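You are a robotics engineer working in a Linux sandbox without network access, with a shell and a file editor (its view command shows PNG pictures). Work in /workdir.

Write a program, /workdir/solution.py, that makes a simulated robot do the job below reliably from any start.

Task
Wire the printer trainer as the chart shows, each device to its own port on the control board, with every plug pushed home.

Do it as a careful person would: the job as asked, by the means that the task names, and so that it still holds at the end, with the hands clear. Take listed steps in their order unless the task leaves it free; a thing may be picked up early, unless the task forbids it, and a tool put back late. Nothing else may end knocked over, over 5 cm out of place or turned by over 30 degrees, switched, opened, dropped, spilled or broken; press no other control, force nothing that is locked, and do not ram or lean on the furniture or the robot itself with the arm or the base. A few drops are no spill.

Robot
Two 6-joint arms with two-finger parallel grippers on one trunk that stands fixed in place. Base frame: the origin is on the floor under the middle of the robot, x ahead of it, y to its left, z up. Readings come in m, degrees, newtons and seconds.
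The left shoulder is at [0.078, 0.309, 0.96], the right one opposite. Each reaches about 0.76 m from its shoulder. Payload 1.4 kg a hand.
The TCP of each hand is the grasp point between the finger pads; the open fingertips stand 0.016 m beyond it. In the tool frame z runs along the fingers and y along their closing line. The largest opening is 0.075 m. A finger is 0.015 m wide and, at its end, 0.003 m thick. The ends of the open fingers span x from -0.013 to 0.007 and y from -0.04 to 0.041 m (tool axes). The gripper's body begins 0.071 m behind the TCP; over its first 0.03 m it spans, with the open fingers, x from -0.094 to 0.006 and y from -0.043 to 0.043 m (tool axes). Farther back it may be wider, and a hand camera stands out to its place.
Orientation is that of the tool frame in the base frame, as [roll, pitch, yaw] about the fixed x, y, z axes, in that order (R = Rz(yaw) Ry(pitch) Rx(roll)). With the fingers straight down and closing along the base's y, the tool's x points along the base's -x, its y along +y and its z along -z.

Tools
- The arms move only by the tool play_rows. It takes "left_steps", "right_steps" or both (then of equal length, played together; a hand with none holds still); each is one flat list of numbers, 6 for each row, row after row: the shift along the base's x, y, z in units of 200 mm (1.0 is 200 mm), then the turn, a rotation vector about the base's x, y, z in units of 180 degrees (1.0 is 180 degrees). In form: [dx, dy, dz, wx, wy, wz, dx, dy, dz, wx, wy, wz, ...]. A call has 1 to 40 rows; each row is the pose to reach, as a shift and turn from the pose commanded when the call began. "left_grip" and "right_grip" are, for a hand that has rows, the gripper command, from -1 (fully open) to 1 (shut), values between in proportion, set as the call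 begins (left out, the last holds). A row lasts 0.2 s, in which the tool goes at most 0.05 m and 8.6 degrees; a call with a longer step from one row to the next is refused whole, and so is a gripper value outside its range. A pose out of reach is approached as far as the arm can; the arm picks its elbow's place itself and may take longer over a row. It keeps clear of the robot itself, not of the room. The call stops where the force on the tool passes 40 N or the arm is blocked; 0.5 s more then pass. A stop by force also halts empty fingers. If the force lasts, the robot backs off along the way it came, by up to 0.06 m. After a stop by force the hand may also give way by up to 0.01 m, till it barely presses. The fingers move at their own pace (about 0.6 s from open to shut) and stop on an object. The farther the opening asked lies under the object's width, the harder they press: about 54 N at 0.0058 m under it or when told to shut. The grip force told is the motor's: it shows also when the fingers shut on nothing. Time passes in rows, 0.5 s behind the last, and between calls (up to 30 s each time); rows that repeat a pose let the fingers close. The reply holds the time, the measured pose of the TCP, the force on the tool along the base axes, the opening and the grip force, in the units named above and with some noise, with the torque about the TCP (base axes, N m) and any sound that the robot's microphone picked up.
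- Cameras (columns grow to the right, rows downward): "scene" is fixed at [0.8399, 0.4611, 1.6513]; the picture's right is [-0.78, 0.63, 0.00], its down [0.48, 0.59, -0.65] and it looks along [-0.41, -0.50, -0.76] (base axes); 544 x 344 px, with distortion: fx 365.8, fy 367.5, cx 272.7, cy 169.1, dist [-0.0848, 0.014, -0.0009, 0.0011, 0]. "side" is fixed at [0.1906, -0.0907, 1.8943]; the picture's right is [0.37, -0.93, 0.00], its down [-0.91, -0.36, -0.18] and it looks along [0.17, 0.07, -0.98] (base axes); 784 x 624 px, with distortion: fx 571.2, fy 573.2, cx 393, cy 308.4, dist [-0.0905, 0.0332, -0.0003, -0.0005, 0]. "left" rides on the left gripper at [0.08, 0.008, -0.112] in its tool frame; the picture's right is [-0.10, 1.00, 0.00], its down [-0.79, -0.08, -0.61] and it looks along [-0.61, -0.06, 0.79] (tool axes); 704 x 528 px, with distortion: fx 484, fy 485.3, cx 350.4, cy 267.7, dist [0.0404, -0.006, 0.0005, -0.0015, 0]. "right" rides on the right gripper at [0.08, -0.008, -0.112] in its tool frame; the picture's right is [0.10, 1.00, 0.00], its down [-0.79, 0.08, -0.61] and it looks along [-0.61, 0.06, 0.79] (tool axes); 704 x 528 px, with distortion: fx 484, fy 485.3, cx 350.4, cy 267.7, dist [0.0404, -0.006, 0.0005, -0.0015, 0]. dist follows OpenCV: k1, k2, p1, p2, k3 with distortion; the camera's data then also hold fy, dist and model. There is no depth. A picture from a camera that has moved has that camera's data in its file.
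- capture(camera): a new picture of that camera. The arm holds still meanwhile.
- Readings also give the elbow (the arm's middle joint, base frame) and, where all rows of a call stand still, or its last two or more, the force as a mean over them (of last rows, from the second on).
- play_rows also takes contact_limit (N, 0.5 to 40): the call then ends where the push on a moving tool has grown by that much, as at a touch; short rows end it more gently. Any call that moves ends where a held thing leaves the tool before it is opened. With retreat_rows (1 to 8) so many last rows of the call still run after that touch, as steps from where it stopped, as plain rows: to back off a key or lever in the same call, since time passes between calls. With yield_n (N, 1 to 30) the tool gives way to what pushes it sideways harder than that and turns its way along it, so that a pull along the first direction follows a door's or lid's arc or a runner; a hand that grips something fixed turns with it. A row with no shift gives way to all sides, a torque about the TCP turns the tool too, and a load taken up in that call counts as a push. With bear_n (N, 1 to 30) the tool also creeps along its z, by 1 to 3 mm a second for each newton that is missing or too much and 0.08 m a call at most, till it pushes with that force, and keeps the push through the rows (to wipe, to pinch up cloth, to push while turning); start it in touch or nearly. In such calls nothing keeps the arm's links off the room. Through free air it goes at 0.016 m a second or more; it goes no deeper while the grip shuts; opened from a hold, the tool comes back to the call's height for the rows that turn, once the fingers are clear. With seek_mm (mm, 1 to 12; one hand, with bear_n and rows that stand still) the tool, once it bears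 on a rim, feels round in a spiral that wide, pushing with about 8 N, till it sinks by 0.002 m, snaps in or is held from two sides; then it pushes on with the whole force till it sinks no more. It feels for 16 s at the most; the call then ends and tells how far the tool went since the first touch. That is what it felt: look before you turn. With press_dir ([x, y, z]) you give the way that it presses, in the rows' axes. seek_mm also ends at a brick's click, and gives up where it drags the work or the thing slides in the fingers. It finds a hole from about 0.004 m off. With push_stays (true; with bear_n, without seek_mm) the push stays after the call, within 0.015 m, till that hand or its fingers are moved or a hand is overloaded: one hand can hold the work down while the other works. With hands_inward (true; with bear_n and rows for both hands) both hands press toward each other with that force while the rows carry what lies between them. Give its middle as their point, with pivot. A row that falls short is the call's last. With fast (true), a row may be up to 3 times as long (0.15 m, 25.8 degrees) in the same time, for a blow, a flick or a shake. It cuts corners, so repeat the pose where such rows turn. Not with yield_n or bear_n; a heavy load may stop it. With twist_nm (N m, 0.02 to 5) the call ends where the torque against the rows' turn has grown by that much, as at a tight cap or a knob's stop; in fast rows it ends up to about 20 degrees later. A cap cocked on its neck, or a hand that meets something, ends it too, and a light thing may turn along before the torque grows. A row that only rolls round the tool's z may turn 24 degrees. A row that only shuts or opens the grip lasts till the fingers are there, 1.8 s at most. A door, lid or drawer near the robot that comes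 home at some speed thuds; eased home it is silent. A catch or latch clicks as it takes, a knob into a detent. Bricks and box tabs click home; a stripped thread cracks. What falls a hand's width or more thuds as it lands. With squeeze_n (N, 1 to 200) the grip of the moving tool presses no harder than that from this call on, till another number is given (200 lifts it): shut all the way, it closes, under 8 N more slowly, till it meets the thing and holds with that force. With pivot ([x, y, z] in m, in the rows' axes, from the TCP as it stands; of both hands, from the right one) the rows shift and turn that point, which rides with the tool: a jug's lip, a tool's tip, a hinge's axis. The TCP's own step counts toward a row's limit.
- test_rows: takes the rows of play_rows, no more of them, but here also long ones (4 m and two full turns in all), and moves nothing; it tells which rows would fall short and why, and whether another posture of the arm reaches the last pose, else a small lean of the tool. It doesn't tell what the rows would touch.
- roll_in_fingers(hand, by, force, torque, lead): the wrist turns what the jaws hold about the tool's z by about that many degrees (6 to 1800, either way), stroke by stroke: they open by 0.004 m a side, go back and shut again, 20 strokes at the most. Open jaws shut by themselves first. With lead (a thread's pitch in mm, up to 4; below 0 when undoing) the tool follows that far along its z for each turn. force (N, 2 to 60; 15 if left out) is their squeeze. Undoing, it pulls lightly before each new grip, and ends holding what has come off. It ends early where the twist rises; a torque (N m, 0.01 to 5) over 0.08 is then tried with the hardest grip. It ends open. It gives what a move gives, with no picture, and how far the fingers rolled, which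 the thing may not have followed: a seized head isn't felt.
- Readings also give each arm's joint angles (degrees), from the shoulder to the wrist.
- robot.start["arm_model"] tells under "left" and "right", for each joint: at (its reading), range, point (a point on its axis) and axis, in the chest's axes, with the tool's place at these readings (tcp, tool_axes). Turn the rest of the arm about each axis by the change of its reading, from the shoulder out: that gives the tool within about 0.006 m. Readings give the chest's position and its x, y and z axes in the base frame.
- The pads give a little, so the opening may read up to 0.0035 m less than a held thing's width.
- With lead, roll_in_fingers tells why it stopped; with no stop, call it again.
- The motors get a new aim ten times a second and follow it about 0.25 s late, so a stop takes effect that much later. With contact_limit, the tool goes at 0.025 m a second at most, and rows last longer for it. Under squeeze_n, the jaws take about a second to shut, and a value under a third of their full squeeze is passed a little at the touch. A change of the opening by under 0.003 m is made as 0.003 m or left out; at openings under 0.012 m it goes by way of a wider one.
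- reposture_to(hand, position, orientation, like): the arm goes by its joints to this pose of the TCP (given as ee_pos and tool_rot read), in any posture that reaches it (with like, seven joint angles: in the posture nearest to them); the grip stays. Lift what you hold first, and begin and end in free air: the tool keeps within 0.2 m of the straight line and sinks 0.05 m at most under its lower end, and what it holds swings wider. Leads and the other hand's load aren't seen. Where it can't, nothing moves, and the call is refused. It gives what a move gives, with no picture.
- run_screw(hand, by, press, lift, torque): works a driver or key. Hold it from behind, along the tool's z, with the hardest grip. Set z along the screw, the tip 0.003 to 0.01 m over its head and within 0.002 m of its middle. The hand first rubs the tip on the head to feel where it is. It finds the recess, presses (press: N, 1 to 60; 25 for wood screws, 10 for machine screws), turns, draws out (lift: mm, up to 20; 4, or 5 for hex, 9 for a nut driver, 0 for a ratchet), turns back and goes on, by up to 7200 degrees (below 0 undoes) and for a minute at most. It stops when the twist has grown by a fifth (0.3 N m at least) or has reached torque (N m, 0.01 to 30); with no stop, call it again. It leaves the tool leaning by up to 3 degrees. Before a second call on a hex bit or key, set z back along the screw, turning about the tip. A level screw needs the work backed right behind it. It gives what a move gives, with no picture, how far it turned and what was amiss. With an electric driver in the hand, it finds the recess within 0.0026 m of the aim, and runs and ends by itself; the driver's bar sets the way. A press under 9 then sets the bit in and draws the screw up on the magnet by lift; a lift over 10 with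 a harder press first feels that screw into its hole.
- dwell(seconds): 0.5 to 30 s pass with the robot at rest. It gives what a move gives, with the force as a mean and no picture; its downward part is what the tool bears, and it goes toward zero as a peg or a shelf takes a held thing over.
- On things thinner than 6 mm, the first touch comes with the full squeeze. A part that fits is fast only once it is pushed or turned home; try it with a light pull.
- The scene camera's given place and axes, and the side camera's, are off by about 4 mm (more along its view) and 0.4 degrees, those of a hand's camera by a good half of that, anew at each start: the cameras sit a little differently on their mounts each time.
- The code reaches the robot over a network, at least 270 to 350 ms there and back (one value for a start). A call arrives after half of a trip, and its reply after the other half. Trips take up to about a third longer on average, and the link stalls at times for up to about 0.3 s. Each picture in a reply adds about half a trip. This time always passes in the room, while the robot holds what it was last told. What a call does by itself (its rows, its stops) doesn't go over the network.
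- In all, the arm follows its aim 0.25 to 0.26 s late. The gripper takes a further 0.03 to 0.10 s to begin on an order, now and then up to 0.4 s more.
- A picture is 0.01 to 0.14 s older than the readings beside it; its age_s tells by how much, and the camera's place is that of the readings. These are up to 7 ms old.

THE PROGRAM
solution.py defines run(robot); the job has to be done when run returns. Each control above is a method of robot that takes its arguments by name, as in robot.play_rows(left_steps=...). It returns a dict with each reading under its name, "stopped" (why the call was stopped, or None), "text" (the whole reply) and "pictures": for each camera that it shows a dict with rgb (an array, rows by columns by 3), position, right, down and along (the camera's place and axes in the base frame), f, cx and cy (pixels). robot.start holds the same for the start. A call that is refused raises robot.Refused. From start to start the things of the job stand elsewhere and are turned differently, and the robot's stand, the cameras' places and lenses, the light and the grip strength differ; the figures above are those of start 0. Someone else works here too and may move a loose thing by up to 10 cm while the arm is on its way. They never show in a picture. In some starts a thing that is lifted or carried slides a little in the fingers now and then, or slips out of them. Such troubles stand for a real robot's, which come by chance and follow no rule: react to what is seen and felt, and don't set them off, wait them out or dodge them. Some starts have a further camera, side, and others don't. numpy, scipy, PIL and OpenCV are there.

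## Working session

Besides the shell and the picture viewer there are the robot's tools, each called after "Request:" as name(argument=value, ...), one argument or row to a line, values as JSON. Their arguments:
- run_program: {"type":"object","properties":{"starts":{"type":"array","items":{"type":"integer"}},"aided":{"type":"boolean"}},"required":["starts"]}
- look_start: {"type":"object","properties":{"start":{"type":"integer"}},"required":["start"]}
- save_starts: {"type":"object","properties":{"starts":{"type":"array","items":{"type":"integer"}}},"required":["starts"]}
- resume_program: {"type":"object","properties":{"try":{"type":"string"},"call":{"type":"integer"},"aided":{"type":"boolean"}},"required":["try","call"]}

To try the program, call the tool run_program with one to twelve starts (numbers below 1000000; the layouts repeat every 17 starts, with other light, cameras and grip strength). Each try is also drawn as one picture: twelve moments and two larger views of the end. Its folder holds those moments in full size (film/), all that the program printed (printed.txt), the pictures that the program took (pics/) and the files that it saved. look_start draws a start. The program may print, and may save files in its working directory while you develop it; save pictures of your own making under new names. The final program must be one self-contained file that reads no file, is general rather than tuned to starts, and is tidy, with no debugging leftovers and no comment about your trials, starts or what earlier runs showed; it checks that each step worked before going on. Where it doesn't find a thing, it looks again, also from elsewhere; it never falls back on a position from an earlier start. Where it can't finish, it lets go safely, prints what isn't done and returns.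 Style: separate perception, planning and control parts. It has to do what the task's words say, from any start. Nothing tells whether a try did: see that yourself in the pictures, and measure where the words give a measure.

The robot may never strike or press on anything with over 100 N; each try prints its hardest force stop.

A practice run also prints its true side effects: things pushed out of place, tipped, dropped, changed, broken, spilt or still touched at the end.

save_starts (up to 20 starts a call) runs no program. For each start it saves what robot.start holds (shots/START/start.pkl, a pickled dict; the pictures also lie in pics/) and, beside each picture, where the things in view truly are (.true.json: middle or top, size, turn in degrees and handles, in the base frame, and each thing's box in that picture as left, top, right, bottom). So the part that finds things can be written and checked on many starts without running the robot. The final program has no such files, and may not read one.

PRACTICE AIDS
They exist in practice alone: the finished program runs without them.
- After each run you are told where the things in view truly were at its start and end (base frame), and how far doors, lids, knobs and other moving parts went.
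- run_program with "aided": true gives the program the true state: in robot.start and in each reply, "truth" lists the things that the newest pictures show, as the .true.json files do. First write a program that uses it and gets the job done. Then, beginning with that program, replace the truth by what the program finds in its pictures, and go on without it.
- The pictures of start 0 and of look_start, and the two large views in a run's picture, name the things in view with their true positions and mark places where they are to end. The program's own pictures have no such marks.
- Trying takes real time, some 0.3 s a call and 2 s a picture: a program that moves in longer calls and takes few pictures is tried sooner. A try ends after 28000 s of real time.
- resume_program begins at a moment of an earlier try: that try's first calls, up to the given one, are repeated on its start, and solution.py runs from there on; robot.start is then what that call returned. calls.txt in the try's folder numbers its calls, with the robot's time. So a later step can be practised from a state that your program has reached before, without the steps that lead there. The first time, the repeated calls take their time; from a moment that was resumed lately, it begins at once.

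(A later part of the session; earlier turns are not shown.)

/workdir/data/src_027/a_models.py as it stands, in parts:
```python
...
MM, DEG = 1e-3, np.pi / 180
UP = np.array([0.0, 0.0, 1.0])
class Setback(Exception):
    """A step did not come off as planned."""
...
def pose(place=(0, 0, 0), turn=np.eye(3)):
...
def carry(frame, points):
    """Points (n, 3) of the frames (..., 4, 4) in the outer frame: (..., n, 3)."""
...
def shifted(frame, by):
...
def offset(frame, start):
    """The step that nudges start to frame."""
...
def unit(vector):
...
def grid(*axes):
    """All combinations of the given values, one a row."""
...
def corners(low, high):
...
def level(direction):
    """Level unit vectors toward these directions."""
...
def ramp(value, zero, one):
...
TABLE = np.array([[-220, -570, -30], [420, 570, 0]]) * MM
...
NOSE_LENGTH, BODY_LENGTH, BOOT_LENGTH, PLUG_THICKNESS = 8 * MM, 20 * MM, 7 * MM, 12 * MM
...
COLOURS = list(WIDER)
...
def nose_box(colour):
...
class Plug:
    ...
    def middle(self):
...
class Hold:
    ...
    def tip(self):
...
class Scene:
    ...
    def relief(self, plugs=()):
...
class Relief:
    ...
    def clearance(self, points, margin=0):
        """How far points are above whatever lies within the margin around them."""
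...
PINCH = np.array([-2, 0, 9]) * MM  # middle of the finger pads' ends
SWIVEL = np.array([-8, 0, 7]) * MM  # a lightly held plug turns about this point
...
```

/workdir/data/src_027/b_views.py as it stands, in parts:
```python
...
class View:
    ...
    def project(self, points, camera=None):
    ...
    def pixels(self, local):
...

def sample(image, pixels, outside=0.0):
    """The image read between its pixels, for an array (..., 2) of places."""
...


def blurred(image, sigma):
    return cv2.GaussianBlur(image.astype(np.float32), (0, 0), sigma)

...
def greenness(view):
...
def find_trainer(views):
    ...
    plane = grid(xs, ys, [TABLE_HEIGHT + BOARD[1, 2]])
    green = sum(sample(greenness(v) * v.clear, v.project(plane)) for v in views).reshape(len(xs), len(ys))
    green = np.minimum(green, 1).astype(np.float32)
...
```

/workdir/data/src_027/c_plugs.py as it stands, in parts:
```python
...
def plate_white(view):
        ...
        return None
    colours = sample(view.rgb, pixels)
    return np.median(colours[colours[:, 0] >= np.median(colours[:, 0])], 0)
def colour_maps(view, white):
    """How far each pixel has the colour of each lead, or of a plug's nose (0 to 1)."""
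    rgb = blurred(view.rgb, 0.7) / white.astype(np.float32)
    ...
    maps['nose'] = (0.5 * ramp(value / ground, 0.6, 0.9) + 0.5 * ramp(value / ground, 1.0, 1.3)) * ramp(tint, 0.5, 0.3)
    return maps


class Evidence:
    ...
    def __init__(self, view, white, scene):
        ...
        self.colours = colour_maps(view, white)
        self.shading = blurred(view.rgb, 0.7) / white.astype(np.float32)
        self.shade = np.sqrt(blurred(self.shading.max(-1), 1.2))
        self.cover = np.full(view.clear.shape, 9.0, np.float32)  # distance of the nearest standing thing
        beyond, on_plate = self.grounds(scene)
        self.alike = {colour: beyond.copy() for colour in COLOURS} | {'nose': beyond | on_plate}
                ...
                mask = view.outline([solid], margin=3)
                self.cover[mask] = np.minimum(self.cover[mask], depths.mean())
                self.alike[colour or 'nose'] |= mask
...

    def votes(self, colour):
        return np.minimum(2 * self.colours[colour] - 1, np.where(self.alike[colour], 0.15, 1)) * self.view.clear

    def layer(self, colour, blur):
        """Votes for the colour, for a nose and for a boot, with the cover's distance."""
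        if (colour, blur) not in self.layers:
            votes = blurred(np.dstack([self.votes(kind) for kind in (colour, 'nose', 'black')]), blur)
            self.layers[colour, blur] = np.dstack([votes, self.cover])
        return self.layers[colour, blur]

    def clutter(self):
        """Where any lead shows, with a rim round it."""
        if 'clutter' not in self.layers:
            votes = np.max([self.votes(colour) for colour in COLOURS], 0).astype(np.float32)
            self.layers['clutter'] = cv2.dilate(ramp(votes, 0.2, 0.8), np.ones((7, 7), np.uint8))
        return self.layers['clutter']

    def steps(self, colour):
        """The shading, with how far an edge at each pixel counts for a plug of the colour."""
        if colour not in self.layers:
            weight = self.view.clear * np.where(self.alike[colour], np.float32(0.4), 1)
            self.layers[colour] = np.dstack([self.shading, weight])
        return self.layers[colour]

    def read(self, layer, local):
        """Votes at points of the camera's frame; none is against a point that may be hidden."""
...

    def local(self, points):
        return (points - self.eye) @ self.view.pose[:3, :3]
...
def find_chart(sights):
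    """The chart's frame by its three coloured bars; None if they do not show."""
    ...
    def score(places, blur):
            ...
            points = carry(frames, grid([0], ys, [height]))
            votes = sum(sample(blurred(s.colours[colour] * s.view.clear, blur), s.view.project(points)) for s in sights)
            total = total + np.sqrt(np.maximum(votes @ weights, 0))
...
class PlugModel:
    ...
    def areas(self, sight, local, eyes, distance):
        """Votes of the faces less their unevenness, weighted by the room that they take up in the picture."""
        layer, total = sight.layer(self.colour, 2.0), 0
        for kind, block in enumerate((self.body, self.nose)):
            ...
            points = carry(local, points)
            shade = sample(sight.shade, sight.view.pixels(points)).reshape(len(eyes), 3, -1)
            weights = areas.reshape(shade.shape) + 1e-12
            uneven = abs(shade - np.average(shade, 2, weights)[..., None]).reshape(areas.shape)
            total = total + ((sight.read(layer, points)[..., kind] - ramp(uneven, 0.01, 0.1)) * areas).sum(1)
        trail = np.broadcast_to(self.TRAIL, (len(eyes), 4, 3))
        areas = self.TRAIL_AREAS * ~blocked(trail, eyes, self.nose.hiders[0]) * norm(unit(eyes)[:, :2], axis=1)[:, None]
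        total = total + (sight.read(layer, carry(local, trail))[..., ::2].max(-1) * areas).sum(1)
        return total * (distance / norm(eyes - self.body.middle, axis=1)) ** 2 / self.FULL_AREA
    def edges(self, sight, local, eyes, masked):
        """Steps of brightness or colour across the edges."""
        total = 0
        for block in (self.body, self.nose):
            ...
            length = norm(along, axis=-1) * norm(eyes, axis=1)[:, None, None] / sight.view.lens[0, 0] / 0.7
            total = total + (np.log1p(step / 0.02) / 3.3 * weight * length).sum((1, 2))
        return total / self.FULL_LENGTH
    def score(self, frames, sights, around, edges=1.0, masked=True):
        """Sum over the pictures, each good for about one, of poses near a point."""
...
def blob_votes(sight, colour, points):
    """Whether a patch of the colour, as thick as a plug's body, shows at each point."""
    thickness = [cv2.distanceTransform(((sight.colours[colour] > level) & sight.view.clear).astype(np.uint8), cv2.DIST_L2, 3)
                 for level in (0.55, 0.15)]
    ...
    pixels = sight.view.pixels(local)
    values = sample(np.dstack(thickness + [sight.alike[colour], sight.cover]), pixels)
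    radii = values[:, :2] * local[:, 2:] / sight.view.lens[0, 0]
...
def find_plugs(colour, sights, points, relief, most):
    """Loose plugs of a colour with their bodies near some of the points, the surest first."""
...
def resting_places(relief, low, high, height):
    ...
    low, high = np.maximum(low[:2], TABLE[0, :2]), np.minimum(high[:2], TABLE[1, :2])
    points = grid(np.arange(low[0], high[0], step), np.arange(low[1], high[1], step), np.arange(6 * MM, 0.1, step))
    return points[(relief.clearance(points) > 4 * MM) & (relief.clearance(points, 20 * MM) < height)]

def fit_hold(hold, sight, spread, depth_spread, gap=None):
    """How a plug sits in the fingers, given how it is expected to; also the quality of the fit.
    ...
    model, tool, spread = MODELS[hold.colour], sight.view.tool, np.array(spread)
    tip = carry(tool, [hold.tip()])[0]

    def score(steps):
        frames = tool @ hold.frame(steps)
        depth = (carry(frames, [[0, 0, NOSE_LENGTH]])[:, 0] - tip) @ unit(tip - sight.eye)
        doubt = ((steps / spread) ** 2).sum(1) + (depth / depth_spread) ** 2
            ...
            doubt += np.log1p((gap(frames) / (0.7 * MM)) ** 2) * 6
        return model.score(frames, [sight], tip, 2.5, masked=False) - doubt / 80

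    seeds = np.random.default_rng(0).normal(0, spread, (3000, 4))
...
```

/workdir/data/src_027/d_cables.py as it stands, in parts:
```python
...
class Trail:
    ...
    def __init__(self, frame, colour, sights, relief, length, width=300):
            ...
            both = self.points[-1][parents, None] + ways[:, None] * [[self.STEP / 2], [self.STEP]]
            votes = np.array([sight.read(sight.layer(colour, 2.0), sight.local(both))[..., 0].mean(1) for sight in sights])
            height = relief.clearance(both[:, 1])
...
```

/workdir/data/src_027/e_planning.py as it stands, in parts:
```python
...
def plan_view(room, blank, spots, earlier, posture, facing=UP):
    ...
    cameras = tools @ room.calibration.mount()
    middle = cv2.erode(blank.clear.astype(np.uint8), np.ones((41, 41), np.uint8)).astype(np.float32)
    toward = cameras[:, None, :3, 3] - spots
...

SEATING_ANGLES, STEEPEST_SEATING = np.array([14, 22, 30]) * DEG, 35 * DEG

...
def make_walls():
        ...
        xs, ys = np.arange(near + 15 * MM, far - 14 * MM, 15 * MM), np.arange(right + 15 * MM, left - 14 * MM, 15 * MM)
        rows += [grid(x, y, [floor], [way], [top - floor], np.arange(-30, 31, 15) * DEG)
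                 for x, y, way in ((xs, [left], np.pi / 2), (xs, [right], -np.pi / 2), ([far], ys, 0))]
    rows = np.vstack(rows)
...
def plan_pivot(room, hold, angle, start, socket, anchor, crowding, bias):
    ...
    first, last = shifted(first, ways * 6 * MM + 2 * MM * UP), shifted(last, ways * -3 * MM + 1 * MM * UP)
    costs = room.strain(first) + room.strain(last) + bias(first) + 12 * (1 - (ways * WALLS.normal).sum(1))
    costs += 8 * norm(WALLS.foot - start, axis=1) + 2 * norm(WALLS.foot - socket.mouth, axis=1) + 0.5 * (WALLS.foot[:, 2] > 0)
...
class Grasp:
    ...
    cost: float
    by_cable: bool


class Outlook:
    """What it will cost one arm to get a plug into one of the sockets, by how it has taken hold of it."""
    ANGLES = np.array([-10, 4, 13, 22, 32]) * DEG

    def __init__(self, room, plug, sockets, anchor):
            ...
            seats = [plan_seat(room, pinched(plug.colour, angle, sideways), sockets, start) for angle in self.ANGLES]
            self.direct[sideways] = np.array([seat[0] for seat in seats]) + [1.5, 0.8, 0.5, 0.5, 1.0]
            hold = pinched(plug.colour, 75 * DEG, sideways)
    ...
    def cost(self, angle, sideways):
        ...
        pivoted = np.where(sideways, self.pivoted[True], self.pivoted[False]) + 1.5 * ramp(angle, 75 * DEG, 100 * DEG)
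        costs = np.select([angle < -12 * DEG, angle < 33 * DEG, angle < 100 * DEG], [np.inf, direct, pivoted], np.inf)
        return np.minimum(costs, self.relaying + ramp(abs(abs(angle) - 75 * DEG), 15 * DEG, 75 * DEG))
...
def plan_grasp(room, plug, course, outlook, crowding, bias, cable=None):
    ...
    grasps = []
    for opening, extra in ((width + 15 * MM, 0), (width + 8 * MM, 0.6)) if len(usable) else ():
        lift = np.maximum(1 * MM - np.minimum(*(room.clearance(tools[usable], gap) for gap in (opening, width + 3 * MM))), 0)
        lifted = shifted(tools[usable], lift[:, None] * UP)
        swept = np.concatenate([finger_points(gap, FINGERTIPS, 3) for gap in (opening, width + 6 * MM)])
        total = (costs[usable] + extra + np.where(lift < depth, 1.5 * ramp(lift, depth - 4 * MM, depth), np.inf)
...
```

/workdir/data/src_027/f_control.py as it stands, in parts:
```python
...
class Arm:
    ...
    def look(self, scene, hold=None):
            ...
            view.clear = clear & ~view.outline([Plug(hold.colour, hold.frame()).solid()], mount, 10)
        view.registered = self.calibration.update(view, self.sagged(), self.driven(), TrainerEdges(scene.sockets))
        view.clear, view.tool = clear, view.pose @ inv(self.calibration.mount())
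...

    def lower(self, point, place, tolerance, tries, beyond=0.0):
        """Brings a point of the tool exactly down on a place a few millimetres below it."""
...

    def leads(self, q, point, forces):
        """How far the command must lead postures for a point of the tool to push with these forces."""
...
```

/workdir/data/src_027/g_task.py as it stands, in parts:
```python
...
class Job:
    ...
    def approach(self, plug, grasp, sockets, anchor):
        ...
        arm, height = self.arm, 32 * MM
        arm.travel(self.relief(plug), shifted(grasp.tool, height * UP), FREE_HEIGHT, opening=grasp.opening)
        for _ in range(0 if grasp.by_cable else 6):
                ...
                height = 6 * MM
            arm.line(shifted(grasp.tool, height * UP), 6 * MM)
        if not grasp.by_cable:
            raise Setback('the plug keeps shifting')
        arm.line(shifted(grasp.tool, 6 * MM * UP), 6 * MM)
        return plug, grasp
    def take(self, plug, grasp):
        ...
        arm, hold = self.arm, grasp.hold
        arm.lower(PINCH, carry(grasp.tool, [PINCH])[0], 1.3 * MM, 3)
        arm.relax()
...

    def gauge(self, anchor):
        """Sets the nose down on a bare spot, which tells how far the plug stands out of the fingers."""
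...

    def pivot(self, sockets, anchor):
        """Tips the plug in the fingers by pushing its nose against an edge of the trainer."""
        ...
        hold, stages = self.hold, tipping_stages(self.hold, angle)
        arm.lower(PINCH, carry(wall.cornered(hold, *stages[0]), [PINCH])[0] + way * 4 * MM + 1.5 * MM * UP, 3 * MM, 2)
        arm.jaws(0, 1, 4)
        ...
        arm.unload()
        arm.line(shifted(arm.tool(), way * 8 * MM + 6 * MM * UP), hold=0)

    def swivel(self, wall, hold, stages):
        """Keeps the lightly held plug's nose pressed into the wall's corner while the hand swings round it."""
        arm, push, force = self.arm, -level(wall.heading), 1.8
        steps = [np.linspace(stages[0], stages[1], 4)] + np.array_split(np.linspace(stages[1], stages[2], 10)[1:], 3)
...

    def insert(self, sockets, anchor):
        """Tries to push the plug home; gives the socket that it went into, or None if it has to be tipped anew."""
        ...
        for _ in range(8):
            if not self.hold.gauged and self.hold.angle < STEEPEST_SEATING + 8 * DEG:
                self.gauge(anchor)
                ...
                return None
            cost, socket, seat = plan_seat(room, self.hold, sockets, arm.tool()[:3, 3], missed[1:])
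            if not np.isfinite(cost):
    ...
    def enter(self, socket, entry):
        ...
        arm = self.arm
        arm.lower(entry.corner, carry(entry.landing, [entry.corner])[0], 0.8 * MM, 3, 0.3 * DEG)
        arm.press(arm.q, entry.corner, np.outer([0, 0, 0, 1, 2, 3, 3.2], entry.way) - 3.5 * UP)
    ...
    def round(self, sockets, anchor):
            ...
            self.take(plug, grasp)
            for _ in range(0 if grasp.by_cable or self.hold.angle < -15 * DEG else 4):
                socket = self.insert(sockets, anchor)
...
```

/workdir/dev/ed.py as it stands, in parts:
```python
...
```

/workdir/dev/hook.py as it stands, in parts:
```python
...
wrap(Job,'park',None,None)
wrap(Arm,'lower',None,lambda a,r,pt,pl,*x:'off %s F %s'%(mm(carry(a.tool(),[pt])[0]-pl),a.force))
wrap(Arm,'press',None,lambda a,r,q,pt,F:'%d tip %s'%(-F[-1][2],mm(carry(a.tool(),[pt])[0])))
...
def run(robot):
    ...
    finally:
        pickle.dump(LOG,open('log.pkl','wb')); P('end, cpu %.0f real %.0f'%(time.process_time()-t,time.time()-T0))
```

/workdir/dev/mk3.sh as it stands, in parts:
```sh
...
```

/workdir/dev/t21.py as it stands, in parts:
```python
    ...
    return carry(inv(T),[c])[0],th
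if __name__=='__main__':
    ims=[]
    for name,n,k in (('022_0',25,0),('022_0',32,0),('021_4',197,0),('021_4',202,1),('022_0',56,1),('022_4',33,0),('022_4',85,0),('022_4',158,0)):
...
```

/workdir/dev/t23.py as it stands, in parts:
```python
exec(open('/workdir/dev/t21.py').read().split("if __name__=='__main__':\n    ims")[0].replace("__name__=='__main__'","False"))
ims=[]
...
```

```bash
cd /workdir; cat > dev/t24.py <<'EOF'
exec(open('/workdir/dev/rl.py').read())
import resource
R=RunLog('027_5'); t=time.time(); S=[R.sight(n) for n in (107,109,111)]; sc=R.scene(111); relief=sc.relief()
places=resting_places(relief,*TABLE,45*MM)
for c in ('black','yellow'):
  for p in find_plugs(c,S,places,relief,3): print(c,(p.middle()*1e3).round(1),angles(p.frame).round(),round(p.quality,3))
print(find_chart([R.sight(e['n']) for e in R.L[8:10]]) is not None, seated_quality(sc.sockets[0],S), crowding(S,places[::50]).mean())
print(time.time()-t,resource.getrusage(0).ru_maxrss/1e3)
EOF
python3 dev/t24.py
cat > /tmp/e.py <<'EOF'
exec(open('/workdir/dev/ed.py').read())
edit('src/b_views.py',('def sample(','def blurred('),'''def packed(image):
    """Values from 0 to 1 as bytes, to save room."""
    return (np.clip(image, 0, 1) * 254 + 0.5).astype(np.uint8)


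def sample(image, pixels, outside=0.0):
    """A mask, a packed image or one of floats, read between its pixels for an array (..., 2) of places."""
    flat, full = pixels.reshape(-1, 2).astype(np.float32), 254 if image.dtype == np.uint8 else 1
    rows = np.resize(flat, (len(flat) // 1024 + 1, 1024, 2))
    values = cv2.remap(image.view(np.uint8) if image.dtype == bool else image, rows, None, cv2.INTER_LINEAR,
                       borderValue=(outside * full,) * 4)
    values = values.reshape((-1,) + image.shape[2:])[:len(flat)] / np.float32(full)
    return values.reshape(pixels.shape[:-1] + image.shape[2:])


''','greenness(v) * v.clear','packed(greenness(v) * v.clear)')
edit('src/c_plugs.py','colours = sample(view.rgb, pixels)','colours = sample(view.rgb.astype(np.float32), pixels)',
'''    """How far each pixel has the colour of each lead, or of a plug's nose (0 to 1)."""''','''    """How far each pixel has the colour of each lead, or of a plug's nose (packed)."""''',
'''    return maps
''','''    return {kind: packed(share) for kind, share in maps.items()}
''',
('        self.shading = blurred','        beyond, on_plate'),'''        shading = blurred(view.rgb, 0.7) / white.astype(np.float32)
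        self.shading, self.shade = packed(shading / 1.5), packed(np.sqrt(blurred(shading.max(-1), 1.2)) / 1.5)
        self.cover = packed(np.ones(view.clear.shape))  # distance of the nearest standing thing
''','np.minimum(self.cover[mask], depths.mean())','np.minimum(self.cover[mask], packed(depths.mean()))',
('    def votes(self','    def local(self'),'''    def votes(self, colour):
        return np.minimum(self.colours[colour] / np.float32(127) - 1, 1 - np.float32(0.85) * self.alike[colour]) * self.view.clear

    def clutter(self):
        """Where any lead shows, with a rim round it."""
        if 'clutter' not in self.layers:
            votes = np.max([self.votes(colour) for colour in COLOURS], 0)
            self.layers['clutter'] = cv2.dilate(packed(ramp(votes, 0.2, 0.8)), np.ones((7, 7), np.uint8))
        return self.layers['clutter']

    def steps(self, colour):
        """The shading, with how far an edge at each pixel counts for a plug of the colour."""
        if ('steps', colour) not in self.layers:
            self.layers['steps', colour] = np.dstack([self.shading, packed(self.view.clear * (1 - 0.6 * self.alike[colour]))])
        return self.layers['steps', colour]

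    def read(self, colour, local):
        """Votes for the colour, a nose and a boot at points of the camera's frame; none is against a hidden point."""
        if colour not in self.layers:
            votes = blurred(np.dstack([self.votes(kind) for kind in (colour, 'nose', 'black')]), 2)
            self.layers[colour] = np.dstack([packed(votes / 2 + 0.5), self.cover])
        values = sample(self.layers[colour], self.view.pixels(local), 0.5)
        return np.maximum(2 * values[..., :-1] - 1, np.where(local[..., 2:] > values[..., -1:], 0, -1))

''',
'sample(blurred(s.colours[colour] * s.view.clear, blur), s.view.project(points))','sample(cv2.GaussianBlur(s.colours[colour] * s.view.clear, (0, 0), blur), s.view.project(points))',
'layer, total = sight.layer(self.colour, 2.0), 0','total = 0',
'shade = sample(sight.shade,','shade = 1.5 * sample(sight.shade,',
'sight.read(layer, points)','sight.read(self.colour, points)','sight.read(layer, carry(local, trail))','sight.read(self.colour, carry(local, trail))',
'np.log1p(step / 0.02)','np.log1p(75 * step)',
'((sight.colours[colour] > level) & sight.view.clear)','((sight.colours[colour] > packed(level)) & sight.view.clear)',
'sight.alike[colour], sight.cover]), pixels)','sight.alike[colour], sight.cover / np.float32(254)]), pixels)',
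)
edit('src/d_cables.py','sight.read(sight.layer(colour, 2.0), sight.local(both))','sight.read(colour, sight.local(both))')
edit('src/e_planning.py','cv2.erode(blank.clear.astype(np.uint8), np.ones((41, 41), np.uint8)).astype(np.float32)','cv2.erode(packed(blank.clear), np.ones((41, 41), np.uint8))')
EOF
python3 /tmp/e.py; python3 dev/t24.py
```

```text
black [-19.4 145.8  26.9] [103.  33.  42.] 2.096
black [-113.2  307.     6.5] [-85.  -1.   2.] 1.72
black [-163.9  299.3   13.3] [-85.   0.   0.] 0.827
yellow [  6.  219.2   6.4] [-64.  -1.   3.] 1.038
yellow [ 41.6 237.7   6.4] [-61.   0.   5.] 0.625
True 0.15977848237169856 0.006972120742176908
3.7967302799224854 316.964
black [-19.4 145.8  26.9] [103.  34.  42.] 2.098
black [-113.2  307.2    6.6] [-84.   1.   5.] 1.732
black [-164.   299.2   13.5] [-85.   1.  -0.] 0.83
yellow [  6.3 219.2   6.2] [-64.  -1.   4.] 1.057
yellow [ 41.8 237.9   6. ] [-60.   0.   4.] 0.626
True 0.16279344471107246 0.006973618561796568
3.9683055877685547 238.648
```

```bash
cd /workdir; cat > /tmp/e.py <<'EOF'
exec(open('/workdir/dev/ed.py').read())
edit('src/c_plugs.py',('    points = grid(np.arange(low[0]','def fit_hold'),'''    ground, heights = grid(np.arange(low[0], high[0], step), np.arange(low[1], high[1], step), [0]), np.arange(6 * MM, 0.1, step)
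    below, above = np.nonzero((heights + relief.clearance(ground)[:, None] > 4 * MM)
                              & (heights + relief.clearance(ground, 20 * MM)[:, None] < height))
    return ground[below] + np.outer(heights[above], UP)


''',
'''        return model.score(frames, [sight], tip, 2.5, masked=False) - doubt / 80
''','''        return model.score(shifted(frames, SEEMING * ray), [sight], tip, 2.5, masked=False) - doubt / 80
''','''    tip = carry(tool, [hold.tip()])[0]

''','''    tip = carry(tool, [hold.tip()])[0]
    ray = unit(carry(tool, [hold.middle])[0] - sight.eye)

''','- tip) @ unit(tip - sight.eye)','- tip) @ ray',
'def fit_hold(','''SEEMING = 3.5 * MM  # blur makes a held plug look this much farther away than it is


def fit_hold(''')
EOF
python3 /tmp/e.py; cat > dev/t25.py <<'EOF'
exec(open('/workdir/dev/t21.py').read().split("if __name__=='__main__':\n    ims")[0].replace("__name__=='__main__'","False"))
for name in sys.argv[1:]:
    R=RunLog(name); last=None
    for a,e in zip(R.L,R.L[1:]):
        if not e['hold'] or e['hold'][0]!='black' or 'gauge' not in e['stack'] or 'gauge' not in a['stack'] or e['n']-a['n']>3: continue
        t=true_frame(R,e['n'])
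        if t is None: continue
        loc,th=t; h=R.hold(a['n']); s=R.sight(e['n']); nose=corners(*nose_box('black')); floor=min((0,.012,.0221),key=lambda z:abs(carry(s.view.tool,[h.tip()])[0,2]-z))
        f,q=follow_hold(h,s,lambda F:carry(F,nose)[...,2].min(1)-floor)
        g,q2=follow_hold(h,s)
        print(name,e['n'],e['registered'],'prior',(h.middle*1e3).round(1),round(h.angle/DEG),'true',(loc*1e3).round(1),np.round(np.array(th)/DEG),'| fit',((f.middle-loc)*1e3).round(1),round(f.angle/DEG),round(q,2),'| free',((g.middle-loc)*1e3).round(1),round(g.angle/DEG),round(q2,2),flush=True)
EOF
python3 dev/t25.py 027_0 027_1 027_2 027_3 027_5 027_6 027_7 027_8
```

```text
027_0 94 True prior [-11.7  -0.3  22.8] 30 true [-10.   -0.6  20.7] [17. -5.] | fit [-0.6  0.2 -1.1] 17 0.71 | free [-2.   0.1  1.1] 18 0.73
027_1 75 True prior [-7.   0.3 19.3] 22 true [-6.5 -0.3 17.8] [ 17. -23.] | fit [-0.6  0.6 -1. ] 17 0.65 | free [-1.1  0.6 -0.2] 17 0.66
027_2 80 False prior [-1.6 -0.4 20.2] 22 true [-3.8 -1.7 21.6] [ 12. -18.] | fit [-4.4  1.4 -1.5] 11 0.67 | free [-3.9  1.3 -2.3] 15 0.65
027_3 81 False prior [-4.5  0.2 20.5] 22 true [-2.5 -3.2 21. ] [ 2. -8.] | fit [-13.4   3.3  -1.1] -8 0.48 | free [-9.6  2.8 -6.2] -11 0.47
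027_3 97 True prior [-15.6  -0.   20.2] -9 true [-3.2  0.  19.3] [ -8. -12.] | fit [-10.   -0.5  -2.1] -9 0.5 | free [-11.4  -0.4   0.1] -9 0.5
027_5 74 True prior [-5.9  0.4 18.3] 22 true [-4.8  0.4 17.5] [ 29. -33.] | fit [-0.1 -0.1 -1.1] 29 0.77 | free [-0.4 -0.2 -0.6] 29 0.76
027_6 77 True prior [-14.4  -0.3  18.9] 22 true [-16.2  -0.1  17. ] [  5. -13.] | fit [-10.6  -0.6  -2. ] -7 0.46 | free [-5.4 -0.2 -8.7] -8 0.47
027_6 112 True prior [-26.3  -1.2  15.3] -7 true [-14.5  -0.2  17.9] [  1. -15.] | fit [-10.9  -0.5  -2.6] -3 0.35 | free [-2.8 -0.7  8.3] 7 0.35
027_7 74 True prior [-6.5  0.  18.6] 22 true [-5.9 -0.5 18.2] [ 27. -33.] | fit [-0.4  0.2 -1.6] 24 0.77 | free [-0.8  0.2 -0.8] 24 0.77
027_8 74 True prior [-4.9  0.3 21.3] 22 true [-9.4 -0.  21.6] [  7. -11.] | fit [-0.2 -0.2 -1.4] -9 0.44 | free [-1.   0.  -0.3] -9 0.4
027_8 96 True prior [-17.4   0.4  18.1] 6 true [-11.2  -0.4  17. ] [ 67. -36.] | fit [-3.5  0.2 -5.1] -3 0.44 | free [-7.   0.8  2.3] 7 0.49
```

```bash
cd /workdir; cat > /tmp/e.py <<'EOF'
exec(open('/workdir/dev/ed.py').read())
edit('src/f_control.py',('    def lower(self','    def leads('),'''    def lower(self, point, place, tolerance, tries, dips=1, beyond=0.0):
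        """Brings a point of the tool exactly down on a place a few millimetres below it."""
        self.line_up(point, place, tolerance, tries)
        command = self.command.copy()
        command[1] = self.q[1] + self.lag[1, 1]
        for _ in range(dips):
            dip = self.landing(point, place)[1] + beyond
            if dip < 0.15 * DEG:
                break
            command[1] += dip
            self.play(np.linspace(self.command, command, 4)[1:], hold=2)

''')
edit('src/e_planning.py','np.array([14, 22, 30]) * DEG, 35 * DEG','np.array([18, 24, 30]) * DEG, np.array([8, 36]) * DEG',
'SEATING_ANGLES, STEEPEST_SEATING =','SEATING_ANGLES, SEATING_RANGE =',
'np.arange(-30, 31, 15) * DEG)\n                 for x, y','np.array([-15, 0, 15]) * DEG)\n                 for x, y',
'+ 12 * (1 - (ways * WALLS.normal).sum(1))','+ 20 * (1 - (ways * WALLS.normal).sum(1))',
'ANGLES = np.array([-10, 4, 13, 22, 32]) * DEG','ANGLES = np.array([15, 23, 31]) * DEG',
'+ [1.5, 0.8, 0.5, 0.5, 1.0]','+ [0.8, 0.5, 0.8]',
'[angle < -12 * DEG, angle < 33 * DEG','[angle < 12 * DEG, angle < 33 * DEG',
'''    for opening, extra in ((width + 15 * MM, 0), (width + 8 * MM, 0.6)) if len(usable) else ():
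''','''    spans = abs(axes[usable, 1]) @ [PLUG_THICKNESS, width, BODY_LENGTH / 2] if cable is None else width
    for opening in width + np.array([24, 16, 9]) * MM if len(usable) else ():
        extra = 2 * ramp((opening - spans) / 2, 10 * MM, 1 * MM) ** 2
''','for gap in (opening, width + 6 * MM)])','for gap in np.linspace(opening, width + 6 * MM, 3)])',
'''    by_cable: bool

''','''    by_cable: bool

    def above(self, height):
        """The tool's pose before it, drawn back as steeply as the fingers' plane allows."""
        return shifted(self.tool, height * unit(UP - self.tool[2, 1] * self.tool[:3, 1]))

''')
edit('src/g_task.py','self.relief(plug), shifted(grasp.tool, height * UP), FREE','self.relief(plug), grasp.above(height), FREE',
'arm.line(shifted(grasp.tool, height * UP), 6 * MM)','arm.line(grasp.above(height), 6 * MM)',
'arm.line(shifted(grasp.tool, 6 * MM * UP), 6 * MM)','arm.line(grasp.above(6 * MM), 6 * MM)',
'carry(grasp.tool, [PINCH])[0], 1.3 * MM, 3)','carry(grasp.above(-1.5 * MM), [PINCH])[0], 1.3 * MM, 3, 3)',
('    def gauge(self','    def pivot('),'''    def gauge(self, floor):
        """Sets the nose down on the floor below it, which tells how far the plug stands out of the fingers."""
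        arm, nose = self.arm, corners(*nose_box(self.hold.colour))
        if not (arm.sink(carry(arm.tool(), [self.hold.tip()])[0, 2] - floor + 14 * MM) or arm.sink(16 * MM)):
            raise Setback('the plug met no ground')
        sight = self.look()
        arm.unload()
        if carry(sight.view.tool, finger_points(arm.gap, FINGERTIPS, 4))[:, 2].min() < floor + 1.5 * MM:
            raise Setback('the plug is too deep in the fingers')
        self.inspect(sight, lambda frames: carry(frames, nose)[..., 2].min(1) - floor + 1 * MM)

''','+ 1.5 * MM * UP, 3 * MM, 2)','+ 0.5 * MM * UP, 3 * MM, 2, 2)',
'''        arm.line(shifted(arm.tool(), way * 8 * MM + 6 * MM * UP), hold=0)
''','''        arm.line(shifted(arm.tool(), way * 10 * MM + 5 * MM * UP), hold=1)
        self.gauge(wall.foot[2])
''',
('        arm, push, force = self.arm','    def insert('),'''        arm, push, force = self.arm, -level(wall.heading), 2.2
        steps = np.r_[np.linspace(stages[0], stages[1], 4), np.linspace(stages[1], stages[2], 10)[1:]]
        tools = wall.cornered(hold, *steps.T)
        tools = np.r_[tools[:1], tools[:1], tools]
        for _ in range(5):
            arm.shove(tools, self.hold.tip(), force * push)
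            short = offset(tools[-1] @ pose(SWIVEL), arm.tool() @ pose(SWIVEL))[:3] @ push
            if short < 1.8 * MM or force > 3.4:
                break
            tools, force = tools[-1:], force + min(WRIST_RATE * short, 0.5)

''',
('            if not self.hold.gauged and self.hold.angle <','            cost, socket, seat'),'''            if not self.hold.gauged and self.hold.angle < SEATING_RANGE[1] + 8 * DEG:
                tool, floor = plan_touch(room, self.hold, arm.tool(), anchor, self.crowding, self.bias)
                self.spent.append(tool)
                self.bring(shifted(tool, 10 * MM * UP))
                self.gauge(floor)
            if self.hold.angle > SEATING_RANGE[1] + 4 * DEG * bool(missed):
                return None
            if self.hold.angle < SEATING_RANGE[0]:
                raise Setback('the plug is tipped too far to be seen well')
''','0.8 * MM, 3, 0.3 * DEG)','0.8 * MM, 3, beyond=0.3 * DEG)',
'grasp.by_cable or self.hold.angle < -15 * DEG else 4','grasp.by_cable else 4')
EOF
python3 /tmp/e.py; grep -n "STEEPEST" src/*.py; sh dev/mk3.sh LIMIT=900
```

```text
(no output)
```

```bash
cd /workdir; sed -i "s/lambda a,r,pt,pl,\*x:/lambda a,r,pt,pl,*x,**k:/; s/P('end, cpu %.0f real %.0f'%(time.process_time()-t,time.time()-T0))/import resource; P('end, cpu %.0f real %.0f mem %.0f'%(time.process_time()-t,time.time()-T0,resource.getrusage(0).ru_maxrss\/1e3))/" dev/hook.py; sh dev/mk3.sh LIMIT=1000; tail -3 solution.py | cut -c1-200
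```

```text
    finally:
        pickle.dump(LOG,open('log.pkl','wb')); import resource; P('end, cpu %.0f real %.0f mem %.0f'%(time.process_time()-t,time.time()-T0,resource.getrusage(0).ru_maxrss/1e3))
LIMIT=1000
```

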